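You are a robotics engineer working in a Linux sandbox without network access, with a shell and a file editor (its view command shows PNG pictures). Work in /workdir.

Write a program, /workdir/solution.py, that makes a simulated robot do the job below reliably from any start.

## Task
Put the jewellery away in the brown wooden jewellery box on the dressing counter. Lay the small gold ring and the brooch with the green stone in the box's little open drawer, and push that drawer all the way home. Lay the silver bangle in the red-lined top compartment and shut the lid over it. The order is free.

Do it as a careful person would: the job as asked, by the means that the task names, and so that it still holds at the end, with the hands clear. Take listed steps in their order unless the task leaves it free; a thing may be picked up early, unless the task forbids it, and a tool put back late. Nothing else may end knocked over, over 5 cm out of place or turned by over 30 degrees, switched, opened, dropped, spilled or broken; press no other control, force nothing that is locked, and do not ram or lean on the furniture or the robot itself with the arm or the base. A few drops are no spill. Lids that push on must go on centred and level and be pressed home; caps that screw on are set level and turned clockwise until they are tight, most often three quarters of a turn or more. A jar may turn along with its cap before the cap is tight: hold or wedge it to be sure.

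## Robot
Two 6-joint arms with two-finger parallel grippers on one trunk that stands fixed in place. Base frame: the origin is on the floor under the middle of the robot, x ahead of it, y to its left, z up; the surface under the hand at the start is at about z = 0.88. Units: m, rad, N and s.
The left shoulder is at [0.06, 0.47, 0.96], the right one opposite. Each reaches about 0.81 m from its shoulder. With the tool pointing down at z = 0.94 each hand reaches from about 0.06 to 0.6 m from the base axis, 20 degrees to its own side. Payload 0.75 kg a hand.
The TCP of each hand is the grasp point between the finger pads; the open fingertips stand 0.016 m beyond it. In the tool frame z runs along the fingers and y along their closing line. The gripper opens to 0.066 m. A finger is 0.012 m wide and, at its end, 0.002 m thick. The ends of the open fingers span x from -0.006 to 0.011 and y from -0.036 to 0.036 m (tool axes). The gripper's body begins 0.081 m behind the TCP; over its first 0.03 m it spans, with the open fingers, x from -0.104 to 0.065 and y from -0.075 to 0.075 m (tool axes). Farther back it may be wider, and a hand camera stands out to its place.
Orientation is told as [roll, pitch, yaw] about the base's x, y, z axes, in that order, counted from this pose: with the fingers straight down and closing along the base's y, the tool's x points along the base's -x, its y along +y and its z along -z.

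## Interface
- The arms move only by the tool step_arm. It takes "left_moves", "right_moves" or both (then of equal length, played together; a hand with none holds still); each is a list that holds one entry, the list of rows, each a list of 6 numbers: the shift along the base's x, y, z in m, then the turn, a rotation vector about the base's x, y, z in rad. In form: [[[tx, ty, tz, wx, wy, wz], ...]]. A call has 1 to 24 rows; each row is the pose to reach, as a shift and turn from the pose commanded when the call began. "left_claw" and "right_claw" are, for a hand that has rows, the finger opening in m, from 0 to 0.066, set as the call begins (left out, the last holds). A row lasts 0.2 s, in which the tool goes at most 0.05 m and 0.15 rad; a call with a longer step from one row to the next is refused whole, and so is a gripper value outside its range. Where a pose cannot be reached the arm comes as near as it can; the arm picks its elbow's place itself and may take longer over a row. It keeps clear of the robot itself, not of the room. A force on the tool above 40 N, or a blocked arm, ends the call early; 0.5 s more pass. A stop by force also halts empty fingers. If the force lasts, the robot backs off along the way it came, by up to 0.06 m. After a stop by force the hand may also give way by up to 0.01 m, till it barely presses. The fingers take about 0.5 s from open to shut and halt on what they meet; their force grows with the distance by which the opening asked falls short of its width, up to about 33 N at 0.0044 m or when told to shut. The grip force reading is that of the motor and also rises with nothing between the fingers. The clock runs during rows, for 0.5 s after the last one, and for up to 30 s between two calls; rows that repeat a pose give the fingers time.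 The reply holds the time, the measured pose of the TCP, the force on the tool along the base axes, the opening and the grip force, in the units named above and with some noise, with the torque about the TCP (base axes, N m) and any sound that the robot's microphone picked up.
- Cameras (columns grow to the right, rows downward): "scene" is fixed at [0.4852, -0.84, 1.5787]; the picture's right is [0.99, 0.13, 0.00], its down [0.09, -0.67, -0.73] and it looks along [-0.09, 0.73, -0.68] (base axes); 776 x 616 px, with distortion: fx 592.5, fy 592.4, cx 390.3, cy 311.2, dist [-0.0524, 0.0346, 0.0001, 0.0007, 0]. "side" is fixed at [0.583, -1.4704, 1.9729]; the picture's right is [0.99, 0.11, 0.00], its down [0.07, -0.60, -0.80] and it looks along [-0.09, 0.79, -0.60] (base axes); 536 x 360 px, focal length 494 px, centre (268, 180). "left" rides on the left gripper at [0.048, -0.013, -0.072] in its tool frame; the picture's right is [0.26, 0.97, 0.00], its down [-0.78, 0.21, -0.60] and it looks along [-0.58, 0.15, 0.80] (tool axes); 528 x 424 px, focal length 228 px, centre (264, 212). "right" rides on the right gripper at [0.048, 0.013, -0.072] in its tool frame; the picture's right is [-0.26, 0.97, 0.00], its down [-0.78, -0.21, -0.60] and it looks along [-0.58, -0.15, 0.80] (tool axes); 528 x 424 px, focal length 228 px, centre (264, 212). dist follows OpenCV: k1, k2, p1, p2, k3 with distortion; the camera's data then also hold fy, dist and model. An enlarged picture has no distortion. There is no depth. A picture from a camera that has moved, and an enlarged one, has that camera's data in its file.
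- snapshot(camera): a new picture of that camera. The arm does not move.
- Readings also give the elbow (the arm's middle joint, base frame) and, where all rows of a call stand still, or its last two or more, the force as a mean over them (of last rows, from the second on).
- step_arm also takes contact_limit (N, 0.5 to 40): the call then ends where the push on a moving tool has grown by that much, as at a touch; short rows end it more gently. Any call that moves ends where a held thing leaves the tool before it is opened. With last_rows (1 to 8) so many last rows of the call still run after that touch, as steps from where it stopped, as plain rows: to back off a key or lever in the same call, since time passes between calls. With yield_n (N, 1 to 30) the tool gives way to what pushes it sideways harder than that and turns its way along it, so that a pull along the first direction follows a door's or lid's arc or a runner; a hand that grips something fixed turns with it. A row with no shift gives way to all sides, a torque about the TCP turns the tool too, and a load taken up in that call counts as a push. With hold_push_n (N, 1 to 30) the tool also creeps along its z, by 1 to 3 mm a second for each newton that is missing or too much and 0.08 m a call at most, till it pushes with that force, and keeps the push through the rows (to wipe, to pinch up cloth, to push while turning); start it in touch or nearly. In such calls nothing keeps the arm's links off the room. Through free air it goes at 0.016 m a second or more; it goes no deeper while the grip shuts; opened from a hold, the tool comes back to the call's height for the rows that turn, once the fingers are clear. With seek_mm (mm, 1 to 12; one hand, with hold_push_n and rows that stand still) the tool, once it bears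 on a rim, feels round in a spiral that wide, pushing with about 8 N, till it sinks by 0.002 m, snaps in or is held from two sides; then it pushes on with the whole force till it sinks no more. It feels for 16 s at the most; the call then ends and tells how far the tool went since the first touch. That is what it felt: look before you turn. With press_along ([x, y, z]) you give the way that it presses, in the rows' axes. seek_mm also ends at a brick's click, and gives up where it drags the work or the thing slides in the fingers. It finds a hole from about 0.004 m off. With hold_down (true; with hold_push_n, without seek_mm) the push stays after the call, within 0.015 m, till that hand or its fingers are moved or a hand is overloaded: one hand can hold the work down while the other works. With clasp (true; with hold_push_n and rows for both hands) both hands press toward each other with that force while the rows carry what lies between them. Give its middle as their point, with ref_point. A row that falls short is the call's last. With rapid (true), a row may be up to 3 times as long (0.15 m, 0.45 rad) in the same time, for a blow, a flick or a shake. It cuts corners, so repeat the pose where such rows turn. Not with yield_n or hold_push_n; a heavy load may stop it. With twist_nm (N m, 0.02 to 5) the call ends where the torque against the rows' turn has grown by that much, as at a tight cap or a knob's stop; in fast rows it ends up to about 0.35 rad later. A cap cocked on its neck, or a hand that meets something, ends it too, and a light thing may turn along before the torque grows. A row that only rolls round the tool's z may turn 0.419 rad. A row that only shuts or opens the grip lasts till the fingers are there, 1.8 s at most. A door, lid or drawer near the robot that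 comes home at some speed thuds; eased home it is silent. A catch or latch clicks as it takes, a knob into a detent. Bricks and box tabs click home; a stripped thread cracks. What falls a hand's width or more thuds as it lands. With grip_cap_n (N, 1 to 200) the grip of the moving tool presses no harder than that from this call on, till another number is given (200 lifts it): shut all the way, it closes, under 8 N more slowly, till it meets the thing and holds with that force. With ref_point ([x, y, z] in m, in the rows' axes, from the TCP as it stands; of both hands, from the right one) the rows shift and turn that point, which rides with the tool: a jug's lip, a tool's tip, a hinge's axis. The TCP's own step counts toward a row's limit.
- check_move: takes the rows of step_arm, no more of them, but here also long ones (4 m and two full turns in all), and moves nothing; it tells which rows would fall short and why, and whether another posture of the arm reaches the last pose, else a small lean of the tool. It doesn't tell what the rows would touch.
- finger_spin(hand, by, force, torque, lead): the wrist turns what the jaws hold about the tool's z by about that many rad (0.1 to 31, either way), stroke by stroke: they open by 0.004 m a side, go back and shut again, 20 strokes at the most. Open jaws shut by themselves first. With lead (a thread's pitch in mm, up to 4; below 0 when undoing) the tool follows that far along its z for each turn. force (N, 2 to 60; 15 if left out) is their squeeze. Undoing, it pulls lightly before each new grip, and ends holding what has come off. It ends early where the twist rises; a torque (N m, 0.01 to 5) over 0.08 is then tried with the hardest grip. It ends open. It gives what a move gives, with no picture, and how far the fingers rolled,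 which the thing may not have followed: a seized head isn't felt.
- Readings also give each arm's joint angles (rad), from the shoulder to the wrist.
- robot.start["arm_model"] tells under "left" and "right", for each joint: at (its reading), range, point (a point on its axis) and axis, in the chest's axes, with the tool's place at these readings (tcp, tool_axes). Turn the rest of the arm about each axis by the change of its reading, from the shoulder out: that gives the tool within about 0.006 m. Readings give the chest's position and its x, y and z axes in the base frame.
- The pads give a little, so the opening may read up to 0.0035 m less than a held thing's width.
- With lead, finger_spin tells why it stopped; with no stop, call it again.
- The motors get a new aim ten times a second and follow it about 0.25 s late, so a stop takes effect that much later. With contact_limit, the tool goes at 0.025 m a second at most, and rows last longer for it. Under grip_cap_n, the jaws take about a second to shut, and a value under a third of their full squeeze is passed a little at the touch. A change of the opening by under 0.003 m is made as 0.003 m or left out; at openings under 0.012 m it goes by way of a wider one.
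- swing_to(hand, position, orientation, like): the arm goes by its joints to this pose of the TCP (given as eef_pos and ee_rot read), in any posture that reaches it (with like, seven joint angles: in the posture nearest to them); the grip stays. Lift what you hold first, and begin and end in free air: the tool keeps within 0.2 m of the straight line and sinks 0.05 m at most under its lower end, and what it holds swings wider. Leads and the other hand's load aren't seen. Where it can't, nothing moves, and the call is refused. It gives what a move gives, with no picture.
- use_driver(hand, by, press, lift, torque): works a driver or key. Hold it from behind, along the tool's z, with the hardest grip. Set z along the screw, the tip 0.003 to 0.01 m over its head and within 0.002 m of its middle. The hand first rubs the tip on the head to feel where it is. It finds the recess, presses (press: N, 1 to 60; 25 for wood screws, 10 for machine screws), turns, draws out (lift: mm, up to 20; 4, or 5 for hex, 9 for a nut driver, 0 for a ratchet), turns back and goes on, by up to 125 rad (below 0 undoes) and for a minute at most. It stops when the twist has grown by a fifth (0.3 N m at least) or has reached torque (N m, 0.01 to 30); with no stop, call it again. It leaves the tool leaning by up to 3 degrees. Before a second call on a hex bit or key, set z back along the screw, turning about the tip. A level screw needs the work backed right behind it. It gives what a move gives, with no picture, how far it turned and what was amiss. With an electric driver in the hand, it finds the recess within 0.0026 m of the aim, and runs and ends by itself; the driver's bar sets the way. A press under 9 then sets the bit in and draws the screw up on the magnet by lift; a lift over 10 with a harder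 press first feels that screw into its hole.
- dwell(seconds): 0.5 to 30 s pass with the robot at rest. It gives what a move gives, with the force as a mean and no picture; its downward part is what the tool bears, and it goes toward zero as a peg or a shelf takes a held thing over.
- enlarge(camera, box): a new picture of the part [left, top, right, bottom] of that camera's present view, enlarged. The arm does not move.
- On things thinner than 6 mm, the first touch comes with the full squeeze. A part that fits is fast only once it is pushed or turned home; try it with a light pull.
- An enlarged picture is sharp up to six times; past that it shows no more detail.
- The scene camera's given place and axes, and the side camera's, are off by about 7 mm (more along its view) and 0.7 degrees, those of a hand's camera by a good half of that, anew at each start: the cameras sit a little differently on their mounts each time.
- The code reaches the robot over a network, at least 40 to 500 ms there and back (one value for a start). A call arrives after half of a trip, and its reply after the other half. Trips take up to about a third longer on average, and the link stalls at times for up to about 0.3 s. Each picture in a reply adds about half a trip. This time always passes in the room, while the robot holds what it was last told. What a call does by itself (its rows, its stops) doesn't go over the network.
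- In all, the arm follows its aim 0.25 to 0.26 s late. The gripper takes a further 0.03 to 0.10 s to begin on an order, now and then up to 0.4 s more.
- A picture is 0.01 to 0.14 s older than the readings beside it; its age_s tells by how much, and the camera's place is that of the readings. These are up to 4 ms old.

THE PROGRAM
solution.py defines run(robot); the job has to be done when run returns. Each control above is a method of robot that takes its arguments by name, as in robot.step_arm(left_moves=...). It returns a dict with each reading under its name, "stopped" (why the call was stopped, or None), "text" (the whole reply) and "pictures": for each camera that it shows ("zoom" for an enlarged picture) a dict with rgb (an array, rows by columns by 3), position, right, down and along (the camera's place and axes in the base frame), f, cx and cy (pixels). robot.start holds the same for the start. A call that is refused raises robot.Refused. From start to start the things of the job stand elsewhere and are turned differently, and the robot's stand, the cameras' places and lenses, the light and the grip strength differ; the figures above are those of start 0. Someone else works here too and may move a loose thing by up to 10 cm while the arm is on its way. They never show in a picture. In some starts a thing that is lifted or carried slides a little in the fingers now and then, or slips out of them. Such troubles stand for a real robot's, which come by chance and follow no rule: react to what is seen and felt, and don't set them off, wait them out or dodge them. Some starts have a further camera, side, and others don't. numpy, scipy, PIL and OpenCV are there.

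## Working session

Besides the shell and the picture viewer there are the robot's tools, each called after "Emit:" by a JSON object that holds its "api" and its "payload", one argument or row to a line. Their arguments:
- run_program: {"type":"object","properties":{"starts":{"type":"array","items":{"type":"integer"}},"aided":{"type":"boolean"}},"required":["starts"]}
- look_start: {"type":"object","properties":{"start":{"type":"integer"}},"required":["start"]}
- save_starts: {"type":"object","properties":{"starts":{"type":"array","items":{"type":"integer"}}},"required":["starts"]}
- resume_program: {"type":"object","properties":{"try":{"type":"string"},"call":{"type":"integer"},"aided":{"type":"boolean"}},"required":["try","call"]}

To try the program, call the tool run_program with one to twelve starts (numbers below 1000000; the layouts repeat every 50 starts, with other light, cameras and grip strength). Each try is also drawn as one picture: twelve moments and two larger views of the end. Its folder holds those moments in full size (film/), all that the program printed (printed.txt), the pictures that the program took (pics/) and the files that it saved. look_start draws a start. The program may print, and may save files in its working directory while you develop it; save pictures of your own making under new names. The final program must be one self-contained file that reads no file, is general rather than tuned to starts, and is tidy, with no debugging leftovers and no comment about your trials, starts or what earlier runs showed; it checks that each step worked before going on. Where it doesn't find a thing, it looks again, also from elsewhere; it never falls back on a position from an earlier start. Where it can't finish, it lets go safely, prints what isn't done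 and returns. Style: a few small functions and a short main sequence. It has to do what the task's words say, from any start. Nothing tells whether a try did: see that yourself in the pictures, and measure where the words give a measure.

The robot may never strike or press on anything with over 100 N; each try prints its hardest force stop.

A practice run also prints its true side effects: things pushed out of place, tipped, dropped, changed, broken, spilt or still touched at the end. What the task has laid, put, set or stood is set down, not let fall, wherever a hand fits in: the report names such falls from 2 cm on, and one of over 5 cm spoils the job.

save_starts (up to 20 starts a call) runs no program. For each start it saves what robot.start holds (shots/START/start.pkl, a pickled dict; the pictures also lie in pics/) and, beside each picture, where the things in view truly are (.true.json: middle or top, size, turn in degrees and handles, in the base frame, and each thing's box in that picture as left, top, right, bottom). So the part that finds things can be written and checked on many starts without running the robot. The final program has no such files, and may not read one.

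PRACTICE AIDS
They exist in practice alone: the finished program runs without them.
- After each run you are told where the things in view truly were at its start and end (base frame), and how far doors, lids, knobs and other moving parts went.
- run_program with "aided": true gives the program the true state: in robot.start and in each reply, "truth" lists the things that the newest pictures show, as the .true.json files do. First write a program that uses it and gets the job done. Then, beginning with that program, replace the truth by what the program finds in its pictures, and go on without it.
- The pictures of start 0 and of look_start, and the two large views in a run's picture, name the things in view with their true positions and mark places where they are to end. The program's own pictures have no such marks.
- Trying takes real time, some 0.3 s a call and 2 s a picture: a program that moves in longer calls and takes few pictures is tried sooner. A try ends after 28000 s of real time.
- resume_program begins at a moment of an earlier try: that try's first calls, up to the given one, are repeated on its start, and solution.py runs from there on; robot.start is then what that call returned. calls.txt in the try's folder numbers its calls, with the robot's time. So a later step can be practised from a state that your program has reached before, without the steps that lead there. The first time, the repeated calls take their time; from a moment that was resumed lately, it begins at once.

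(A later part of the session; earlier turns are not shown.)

View /workdir/v/o.png

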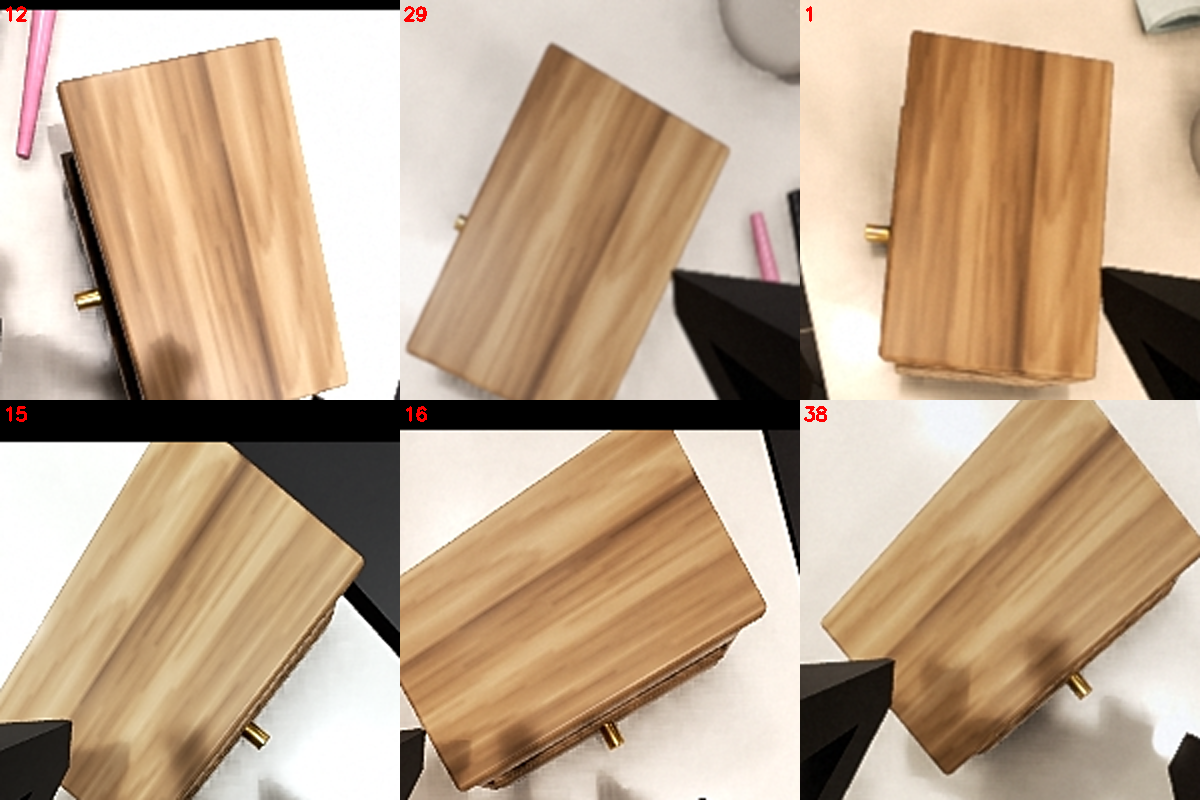

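```bash
cd /workdir && wc -l src/*.py && cat src/10_head.py src/20_pictures.py src/30_box.py
```

```text
   51 src/10_head.py
   99 src/20_pictures.py
  218 src/30_box.py
  100 src/40_pieces.py
  266 src/50_arm.py
   78 src/60_room.py
  194 src/70_plan.py
  253 src/80_steps.py
  187 src/90_main.py
 1446 total
"""Put the jewellery away: ring and brooch into the drawer, bangle into the top, both shut.

The fixed camera finds the box, the pieces and the clutter. Each hand then learns where it truly is
by fitting a model of the box to its own camera's pictures. Hand poses and paths are chosen by a
search for reach and clearance. A piece goes to the left hand by way of the counter where the right
one cannot reach into the box.

Poses are (p, R): the point between the fingertips and the tool's axes. The box's own frame has its
origin on the counter under its middle, x toward its front and z up.
"""
from copy import copy
from dataclasses import astuple, dataclass, replace
from functools import partial

import cv2
import numpy as np
from scipy import ndimage, signal
from scipy.spatial.transform import Rotation

COUNTER = 0.88
UP = np.array([0.0, 0.0, 1.0])


class Trouble(Exception):
    """A step did not work; the main sequence looks afresh and tries again."""


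def turn(vector):
    """Rotation matrices of rotation vectors."""
    vector = np.asarray(vector, float)
    return Rotation.from_rotvec(vector.reshape(-1, 3)).as_matrix().reshape(vector.shape + (3,))


def about(axis, angle):
    """Rotation matrices about the x (0), y (1) or z (2) axis."""
    return turn(np.multiply.outer(angle, np.eye(3)[axis]))


def norm(vector):
    return np.linalg.norm(vector, axis=-1)


def grid(*axes):
    """All combinations of the values, one to a row."""
    return np.stack(np.meshgrid(*axes, indexing="ij"), -1).reshape(-1, len(axes))


def circle(count):
    """Level unit vectors all round."""
    return about(2, np.arange(count) * 2 * np.pi / count)[:, :, 0]


# ---------------------------------------------------------------- pictures

@dataclass
class View:
    """A picture with its pinhole camera. Its layers are log brightness, log red/green, log green/blue."""
    layers: np.ndarray
    p: np.ndarray
    R: np.ndarray
    f: float
    centre: np.ndarray
    clear: np.ndarray

    def project(self, points):
        local = (points - self.p) @ self.R
        return self.centre + self.f * local[..., :2] / np.maximum(local[..., 2:], 1e-3)

    def rays(self, pixels):
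        flat = (pixels - self.centre) / self.f
        return np.concatenate([flat, np.ones_like(flat[..., :1])], -1) @ self.R.T

    def sample(self, image, pixels, outside=0.0):
        """Values of an image at an array of pixels (rows, columns, 2)."""
        at = np.clip(pixels - 0.5, -9, 9999).astype(np.float32)
        return cv2.remap(image, at, None, cv2.INTER_LINEAR, borderValue=outside)

    def frame(self, middle, radius):
        """The part of the picture that shows a level circle: left, top, right, bottom."""
        pixels = self.project(middle + radius * circle(8))
        return np.clip(np.r_[pixels.min(0), pixels.max(0)], 0, self.clear.shape[::-1] * 2).astype(int).tolist()

    def from_above(self, low, size, step):
        """The level plane through the corner low, indexed [x, y]: its layers and where it is seen."""
        cells = np.stack(np.meshgrid(*[np.arange(0, s, step) for s in size], [0.0], indexing="ij"), -1)
        pixels = self.project(low + cells[:, :, 0])
        shrink = self.f * step / norm(low + [size[0] / 2, size[1] / 2, 0] - self.p)
        layers = cv2.GaussianBlur(self.layers, (0, 0), max(0.35 * shrink, 0.3))
        return self.sample(layers, pixels), self.sample(self.clear, pixels) > 0.99


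def whiteness(rgb):
    """The colour cast of a picture, from its bright parts that are not burnt out."""
    pixels = rgb[::3, ::3].reshape(-1, 3).astype(np.float32)
    pixels = pixels[(pixels.min(1) > 0.7 * pixels.max(1)) & (pixels.min(1) > 110) & (pixels.max(1) < 250)]
    return np.median(pixels / pixels.mean(1, keepdims=True), 0) if len(pixels) > 100 else np.ones(3, np.float32)


def make_view(picture, white=None):
    rgb, f, cx, cy = (picture[key] for key in ("rgb", "f", "cx", "cy"))
    if picture.get("dist") is not None:
        given, wanted = (np.array([[f, 0, cx - 0.5], [0, fy, cy - 0.5], [0, 0, 1]]) for fy in (picture["fy"], f))
        rgb = cv2.undistort(rgb, given, np.array(picture["dist"]), None, wanted)
    white = whiteness(rgb) if white is None else white
    colour = cv2.GaussianBlur(rgb.astype(np.float32), (0, 0), 0.6) / white + 8
    logs = np.log(colour)
    layers = np.dstack([np.log(colour.mean(2)), logs[..., 0] - logs[..., 1], logs[..., 1] - logs[..., 2]])
    axes = Rotation.from_matrix(np.array([picture[key] for key in ("right", "down", "along")]).T).as_matrix()
    return View(layers, np.array(picture["position"], float), axes, f, np.array([cx, cy]),
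                np.ones(rgb.shape[:2], np.float32))


def ramp(value, low, high):
    """0 at low, 1 at high."""
    return np.clip((value - low) / (high - low), 0, 1)


def strongest_steps(strength, offsets, reach):
    """For each row of edge strengths along a line: the place and height of its best peak near the middle."""
    rows = np.arange(len(strength))
    peak = np.clip((strength * np.exp(-0.5 * (offsets / reach) ** 2)).argmax(1), 1, len(offsets) - 2)
    before, top, after = (strength[rows, peak + k] for k in (-1, 0, 1))
    part = np.clip(0.5 * (before - after) / np.minimum(before - 2 * top + after, -1e-9), -0.5, 0.5)
    return offsets[peak] + part * (offsets[1] - offsets[0]), top


def refine(state, spread, aim, find_edges, reaches):
    """Adjust a state so that model points fall on the edges found for them, as a Kalman update.

    aim(state, points) gives their pixels; find_edges(state, reach) gives the points, the edges' pixels
    and normals, and how many were looked for. Returns the state, its spread and the share that fit.
    """
    prior, firmness, count = state, np.linalg.inv(spread), len(state)
    for reach in reaches:
        points, pixels, normals, sought = find_edges(state, reach)
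        if len(points) < 15:
            return prior, spread, 0.0
        noise = max(reach / 4, 0.8)
        for _ in range(3):
            miss = ((pixels - aim(state, points)) * normals).sum(1)
            slopes = np.array([(aim(state + 1e-5 * e, points) - aim(state, points)) for e in np.eye(count)])
            slopes = (slopes * normals).sum(2).T / 1e-5
            change = np.zeros(count)
            for width in (4, 2, 1, 1, 1):
                weights = 1 / (1 + ((miss - slopes @ change) / (width * noise)) ** 2) ** 2 / (4 * noise) ** 2
                total = firmness + slopes.T @ (slopes * weights[:, None])
                change = np.linalg.solve(total, slopes.T @ (weights * miss) + firmness @ (prior - state))
            state = state + change
    return state, np.linalg.inv(total), (np.abs(miss - slopes @ change) < 1.5).sum() / sought


# ---------------------------------------------------------------- the box

WOOD, LINING = 1, 2
HINGE = np.array([-0.048, 0.0, 0.069])
DRAWER_FLOOR, TOP_FLOOR, LID_TOP, FRONT = 0.011, 0.039, 0.0775, 0.0485
DRAWER_OUT, LID_UP = 0.06, np.radians(85)
NARROWING = (20, 14, 9, 6, 4, 3)


@dataclass
class Box:
    """Where the box stands, how far its drawer is out and how far its lid is up."""
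    x: float
    y: float
    yaw: float
    drawer: float = DRAWER_OUT
    lid: float = LID_UP

    @property
    def axes(self):
        return about(2, self.yaw)

    @property
    def covered(self):
        return self.lid < 0.1

    @property
    def state(self):
        return np.array(astuple(self))

    def within_stops(self):
        return replace(self, drawer=np.clip(self.drawer, 0, DRAWER_OUT), lid=np.clip(self.lid, 0, LID_UP))

    def world(self, local):
        return np.asarray(local) @ self.axes.T + [self.x, self.y, COUNTER]

    def local(self, points):
        return (points - np.array([self.x, self.y, COUNTER])) @ self.axes

    def parts(self):
        """Blocks as (middle, half size, axes, material): the two floors, the walls, the drawer, its knob, the lid."""
        def block(xs, ys, zs, material=WOOD, axes=np.eye(3), origin=0):
            low, high = np.array([xs, ys, zs]).T
            return self.world(origin + axes @ (low + high) / 2), (high - low) / 2, self.axes @ axes, material

        deep, wide, face, tray = (-0.048, 0.048), (-0.08, 0.08), FRONT + self.drawer, (-0.072, 0.072)
        return [block((-0.042, 0.042), (-0.074, 0.074), (0.03, TOP_FLOOR), LINING),
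                block((0, face), tray, (0.007, DRAWER_FLOOR)),
                block(deep, wide, (0, 0.03)),
                block((-0.048, -0.042), wide, (0, 0.068)),
                block((0.042, 0.048), wide, (0.03, 0.068)),
                block(deep, (-0.08, -0.074), (0, 0.068)),
                block(deep, (0.074, 0.08), (0, 0.068)),
                block((face - 0.004, face), tray, (0.007, 0.032)),
                block((0, face), (-0.072, -0.068), (0.007, 0.032)),
                block((0, face), (0.068, 0.072), (0.007, 0.032)),
                block((face, face + 0.015), (-0.004, 0.004), (0.016, 0.024)),
                block((0.0025, 0.1015), (-0.0795, 0.0795), (0.0005, 0.0085), WOOD, about(1, -self.lid), HINGE)]

    def cast(self, origin, rays):
        """Depth and material (0 for none) of what each ray meets first."""
        depth, materials = np.full(len(rays), np.inf), np.zeros(len(rays), int)
        for middle, half, axes, material in self.parts():
            start, pace = (origin - middle) @ axes, 1 / (rays @ axes + 1e-12)
            a, b = (-half - start) * pace, (half - start) * pace
            enter, leave = np.minimum(a, b).max(1), np.maximum(a, b).min(1)
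            hit = (enter < leave) & (enter > 0) & (enter < depth)
            depth[hit], materials[hit] = enter[hit], material
        return depth, materials

    def height_under(self, point):
        """The height over the counter of the topmost surface at a place."""
        return max(0.3 - self.cast(np.r_[point[:2], COUNTER + 0.3], -UP[None])[0][0], 0.0)

    def distance(self, points):
        """Signed distance of points from the box. Where pieces may lie, it is taken to be somewhat lower."""
        blocks = self.parts()[2:]
        if self.covered:
            blocks[-1] = self.world([0.0028, 0, 0.035]), np.array([0.0508, 0.08, 0.035]), self.axes, WOOD
        flat, best = points.reshape(-1, 3), np.full(points.size // 3, np.inf)
        near = norm(flat - self.world([0.02, 0, 0.06])) < 0.25
        close = flat[near].astype(np.float32)
        for middle, half, axes, _ in blocks:
            x, y, z = (np.abs((close - np.float32(middle)) @ np.float32(axes)) - np.float32(half)).T
            outside = np.sqrt(np.maximum(x, 0) ** 2 + np.maximum(y, 0) ** 2 + np.maximum(z, 0) ** 2)
            best[near] = np.minimum(best[near], outside + np.minimum(np.maximum(np.maximum(x, y), z), 0))
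        return np.minimum(best, 0.1).reshape(points.shape[:-1])

    def outline(self, view):
        """Points where wood borders on something else in a view: the points, outward normals, parts."""
        points, ways, owners = [], [], []
        for number, (middle, half, axes, _) in enumerate(self.parts()):
            for k in np.flatnonzero(half > 0.0035):
                ends = [[-h, h] for h in half]
                ends[k] = np.linspace(-half[k], half[k], max(int(half[k] / 0.0015), 7))[1:-1]
                points.append(middle + grid(*ends) @ axes.T)
                ways.append(np.tile(axes[:, k], (len(points[-1]), 1)))
                owners.append(np.full(len(points[-1]), number))
        points, ways, owners = (np.concatenate(a) for a in (points, ways, owners))
        pixels, depth = view.project(points), (points - view.p) @ view.R[:, 2]
        normals = (view.project(points + 1e-4 * ways) - pixels)[:, ::-1] * [1, -1]
        normals /= norm(normals)[:, None] + 1e-12
        (near_a, a), (near_b, b) = (self.cast(view.p, view.rays(pixels + s * normals)) for s in (0.03, -0.03))
        keep = ((a == WOOD) != (b == WOOD)) & (np.abs(np.minimum(near_a, near_b) - depth) < 0.001)
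        return points[keep], (normals * np.where(a == WOOD, -1, 1)[:, None])[keep], owners[keep]


def wood_and_lining(view):
    _, red, yellow = np.moveaxis(view.layers, 2, 0)
    lining = ramp(red - 1.5 * yellow, 0.2, 0.45) * ramp(view.layers[..., 0], 4.9, 4.7)
    return ramp(yellow, 0.08, 0.3) * ramp(red, 0.05, 0.18) * (1 - lining), lining


def box_edges(view, box, wood, reach):
    """Search across the box's outline for the wood's edge: points, their parts, pixels, normals, number sought."""
    points, normals, owners = box.outline(view)
    if not len(points):
        return points, owners, normals, normals, 1
    offsets = np.arange(-reach - 2, reach + 2.1, 0.5)
    pixels = view.project(points)
    lines = pixels[:, None] + offsets[:, None] * normals[:, None]
    clear = view.sample(view.clear, lines) > 0.99
    strength = -ndimage.gaussian_filter1d(view.sample(wood, lines), 2, order=1, axis=1)
    if reach < 7:
        slope = ndimage.gaussian_filter1d(view.sample(np.exp(view.layers[..., 0]), lines), 1.5, order=1, axis=1)
        strength = np.where(ndimage.maximum_filter1d(strength, 5, axis=1) > 0.02, strength + np.abs(slope) / 60, 0)
    shift, height = strongest_steps(strength * clear, offsets, reach)
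    sought = clear[:, len(offsets) // 2]
    good = sought & (height > 0.035)
    return points[good], owners[good], (pixels + shift[:, None] * normals)[good], normals[good], max(sought.sum(), 1)


def match_box(view, box, wood, lining, reach):
    """Slide the box's picture over a view by up to reach pixels: the best score and that shift."""
    corners = view.project(np.array([m + (grid(*[[-1, 1]] * 3) * h) @ a.T for m, h, a, _ in box.parts()]))
    limit = np.array(wood.shape[::-1])
    low, high = np.clip(corners.min((0, 1)), -20, limit), np.clip(corners.max((0, 1)), 0, limit + 20)
    step = max((high - low).max() / 45, 1.0)
    count = int(reach / step) + 1
    xs, ys = (np.arange(low[k] - (count + 4) * step, high[k] + (count + 4) * step, step) for k in (0, 1))
    pixels = np.dstack(np.meshgrid(xs, ys))
    inner = pixels[count:-count, count:-count]
    material = box.cast(view.p, view.rays(inner.reshape(-1, 2)))[1].reshape(inner.shape[:2])
    rim = ndimage.binary_dilation(material > 0, iterations=3) & (material == 0)
    score = 0
    for image, kind in ((wood, WOOD), (lining, LINING)):
        seen = view.sample(cv2.GaussianBlur((image - 0.3) * view.clear, (0, 0), step / 2), pixels)
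        pattern = np.where(material == kind, 1.0, np.where((material > 0) | rim, -0.5, 0.0))
        score = score + cv2.matchTemplate(seen, pattern.astype(np.float32), cv2.TM_CCORR)
    row, column = np.unravel_index(score.argmax(), score.shape)
    return score.max() / max((material > 0).sum(), 1), (np.array([column, row]) - count) * step


def slide(view, box, shift):
    """The box moved over the counter so that its picture shifts by so many pixels."""
    middle = box.world([0, 0, 0.05])
    ray = view.rays(view.project(middle) + shift)
    x, y, _ = view.p + ray * (middle[2] - view.p[2]) / ray[2]
    return replace(box, x=x, y=y)


def search_box(view, like, swing):
    """The rough pose of the box anywhere in a view: turned by up to swing against like, with its drawer and lid."""
    wood, lining = wood_and_lining(view)
    low, step = np.array([0.12, -0.6, COUNTER + 0.05]), 0.005
    above = replace(view, layers=np.dstack([wood, lining, wood]).astype(np.float32)).from_above(low, (0.5, 1.2), step)[0]
    heat = cv2.GaussianBlur(above[..., 0] + 3 * above[..., 1], (0, 0), 8)
    peaks = np.argwhere((heat == ndimage.maximum_filter(heat, 21)) & (heat > 0.5 * heat.max()))
    best = (-1, like)
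    for cell in sorted(peaks, key=lambda c: -heat[tuple(c)])[:3]:
        x, y = low[:2] + cell * step
        for yaw in like.yaw + np.linspace(-swing, swing, 2 * int(swing / 0.2) + 1):
            box = replace(like, x=x, y=y, yaw=yaw)
            score, shift = match_box(view, box, wood, lining, 0.07 * view.f / norm(box.world(0 * UP) - view.p))
            if score > best[0]:
                best = (score, slide(view, box, shift))
    return best[1]


def fit_outline(unpack, state, spread, reaches):
    """Fit a state, of which unpack makes a box and a view, to the box's outline in that view.

    The longest reaches slide the box's whole picture. Returns what refine does.
    """
    wood, lining = wood_and_lining(unpack(state)[1])

    def find_edges(state, reach):
        box, view = unpack(state)
        if reach > 30:
            points, _, owners = box.outline(view)
            pixels = view.project(points) + match_box(view, box, wood, lining, reach)[1]
            edges = pixels, np.eye(2)[np.arange(len(points)) % 2], len(points)
        else:
            points, owners, *edges = box_edges(view, box, wood, reach)
        middles, _, axes, _ = map(np.array, zip(*box.parts()))
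        return np.c_[np.einsum("ni,nij->nj", points - middles[owners], axes[owners]), owners], *edges

    def aim(state, points):
        box, view = unpack(state)
        middles, _, axes, _ = map(np.array, zip(*box.parts()))
        owners = points[:, 3].astype(int)
        return view.project(middles[owners] + np.einsum("nij,nj->ni", axes[owners], points[:, :3]))

    return refine(state, spread, aim, find_edges, reaches)


def fit_box(view, box):
    """Fit the box to a fixed camera's view, which may be a little off itself. Also gives the share that fits."""
    anchor = box.world([0, 0, 0.05])

    def unpack(state):
        swing = turn(state[5:8])
        return Box(*state[:5]), replace(view, R=swing @ view.R, p=anchor + (1 + state[8]) * swing @ (view.p - anchor))

    spread = np.diag(np.array([0.02, 0.02, 0.2, 0.002, 0.02, 0.008, 0.008, 1e-4, 0.008]) ** 2)
    state, _, share = fit_outline(unpack, np.r_[box.state, 0, 0, 0, 0], spread, NARROWING)
    return Box(*state[:5]).within_stops(), share
```

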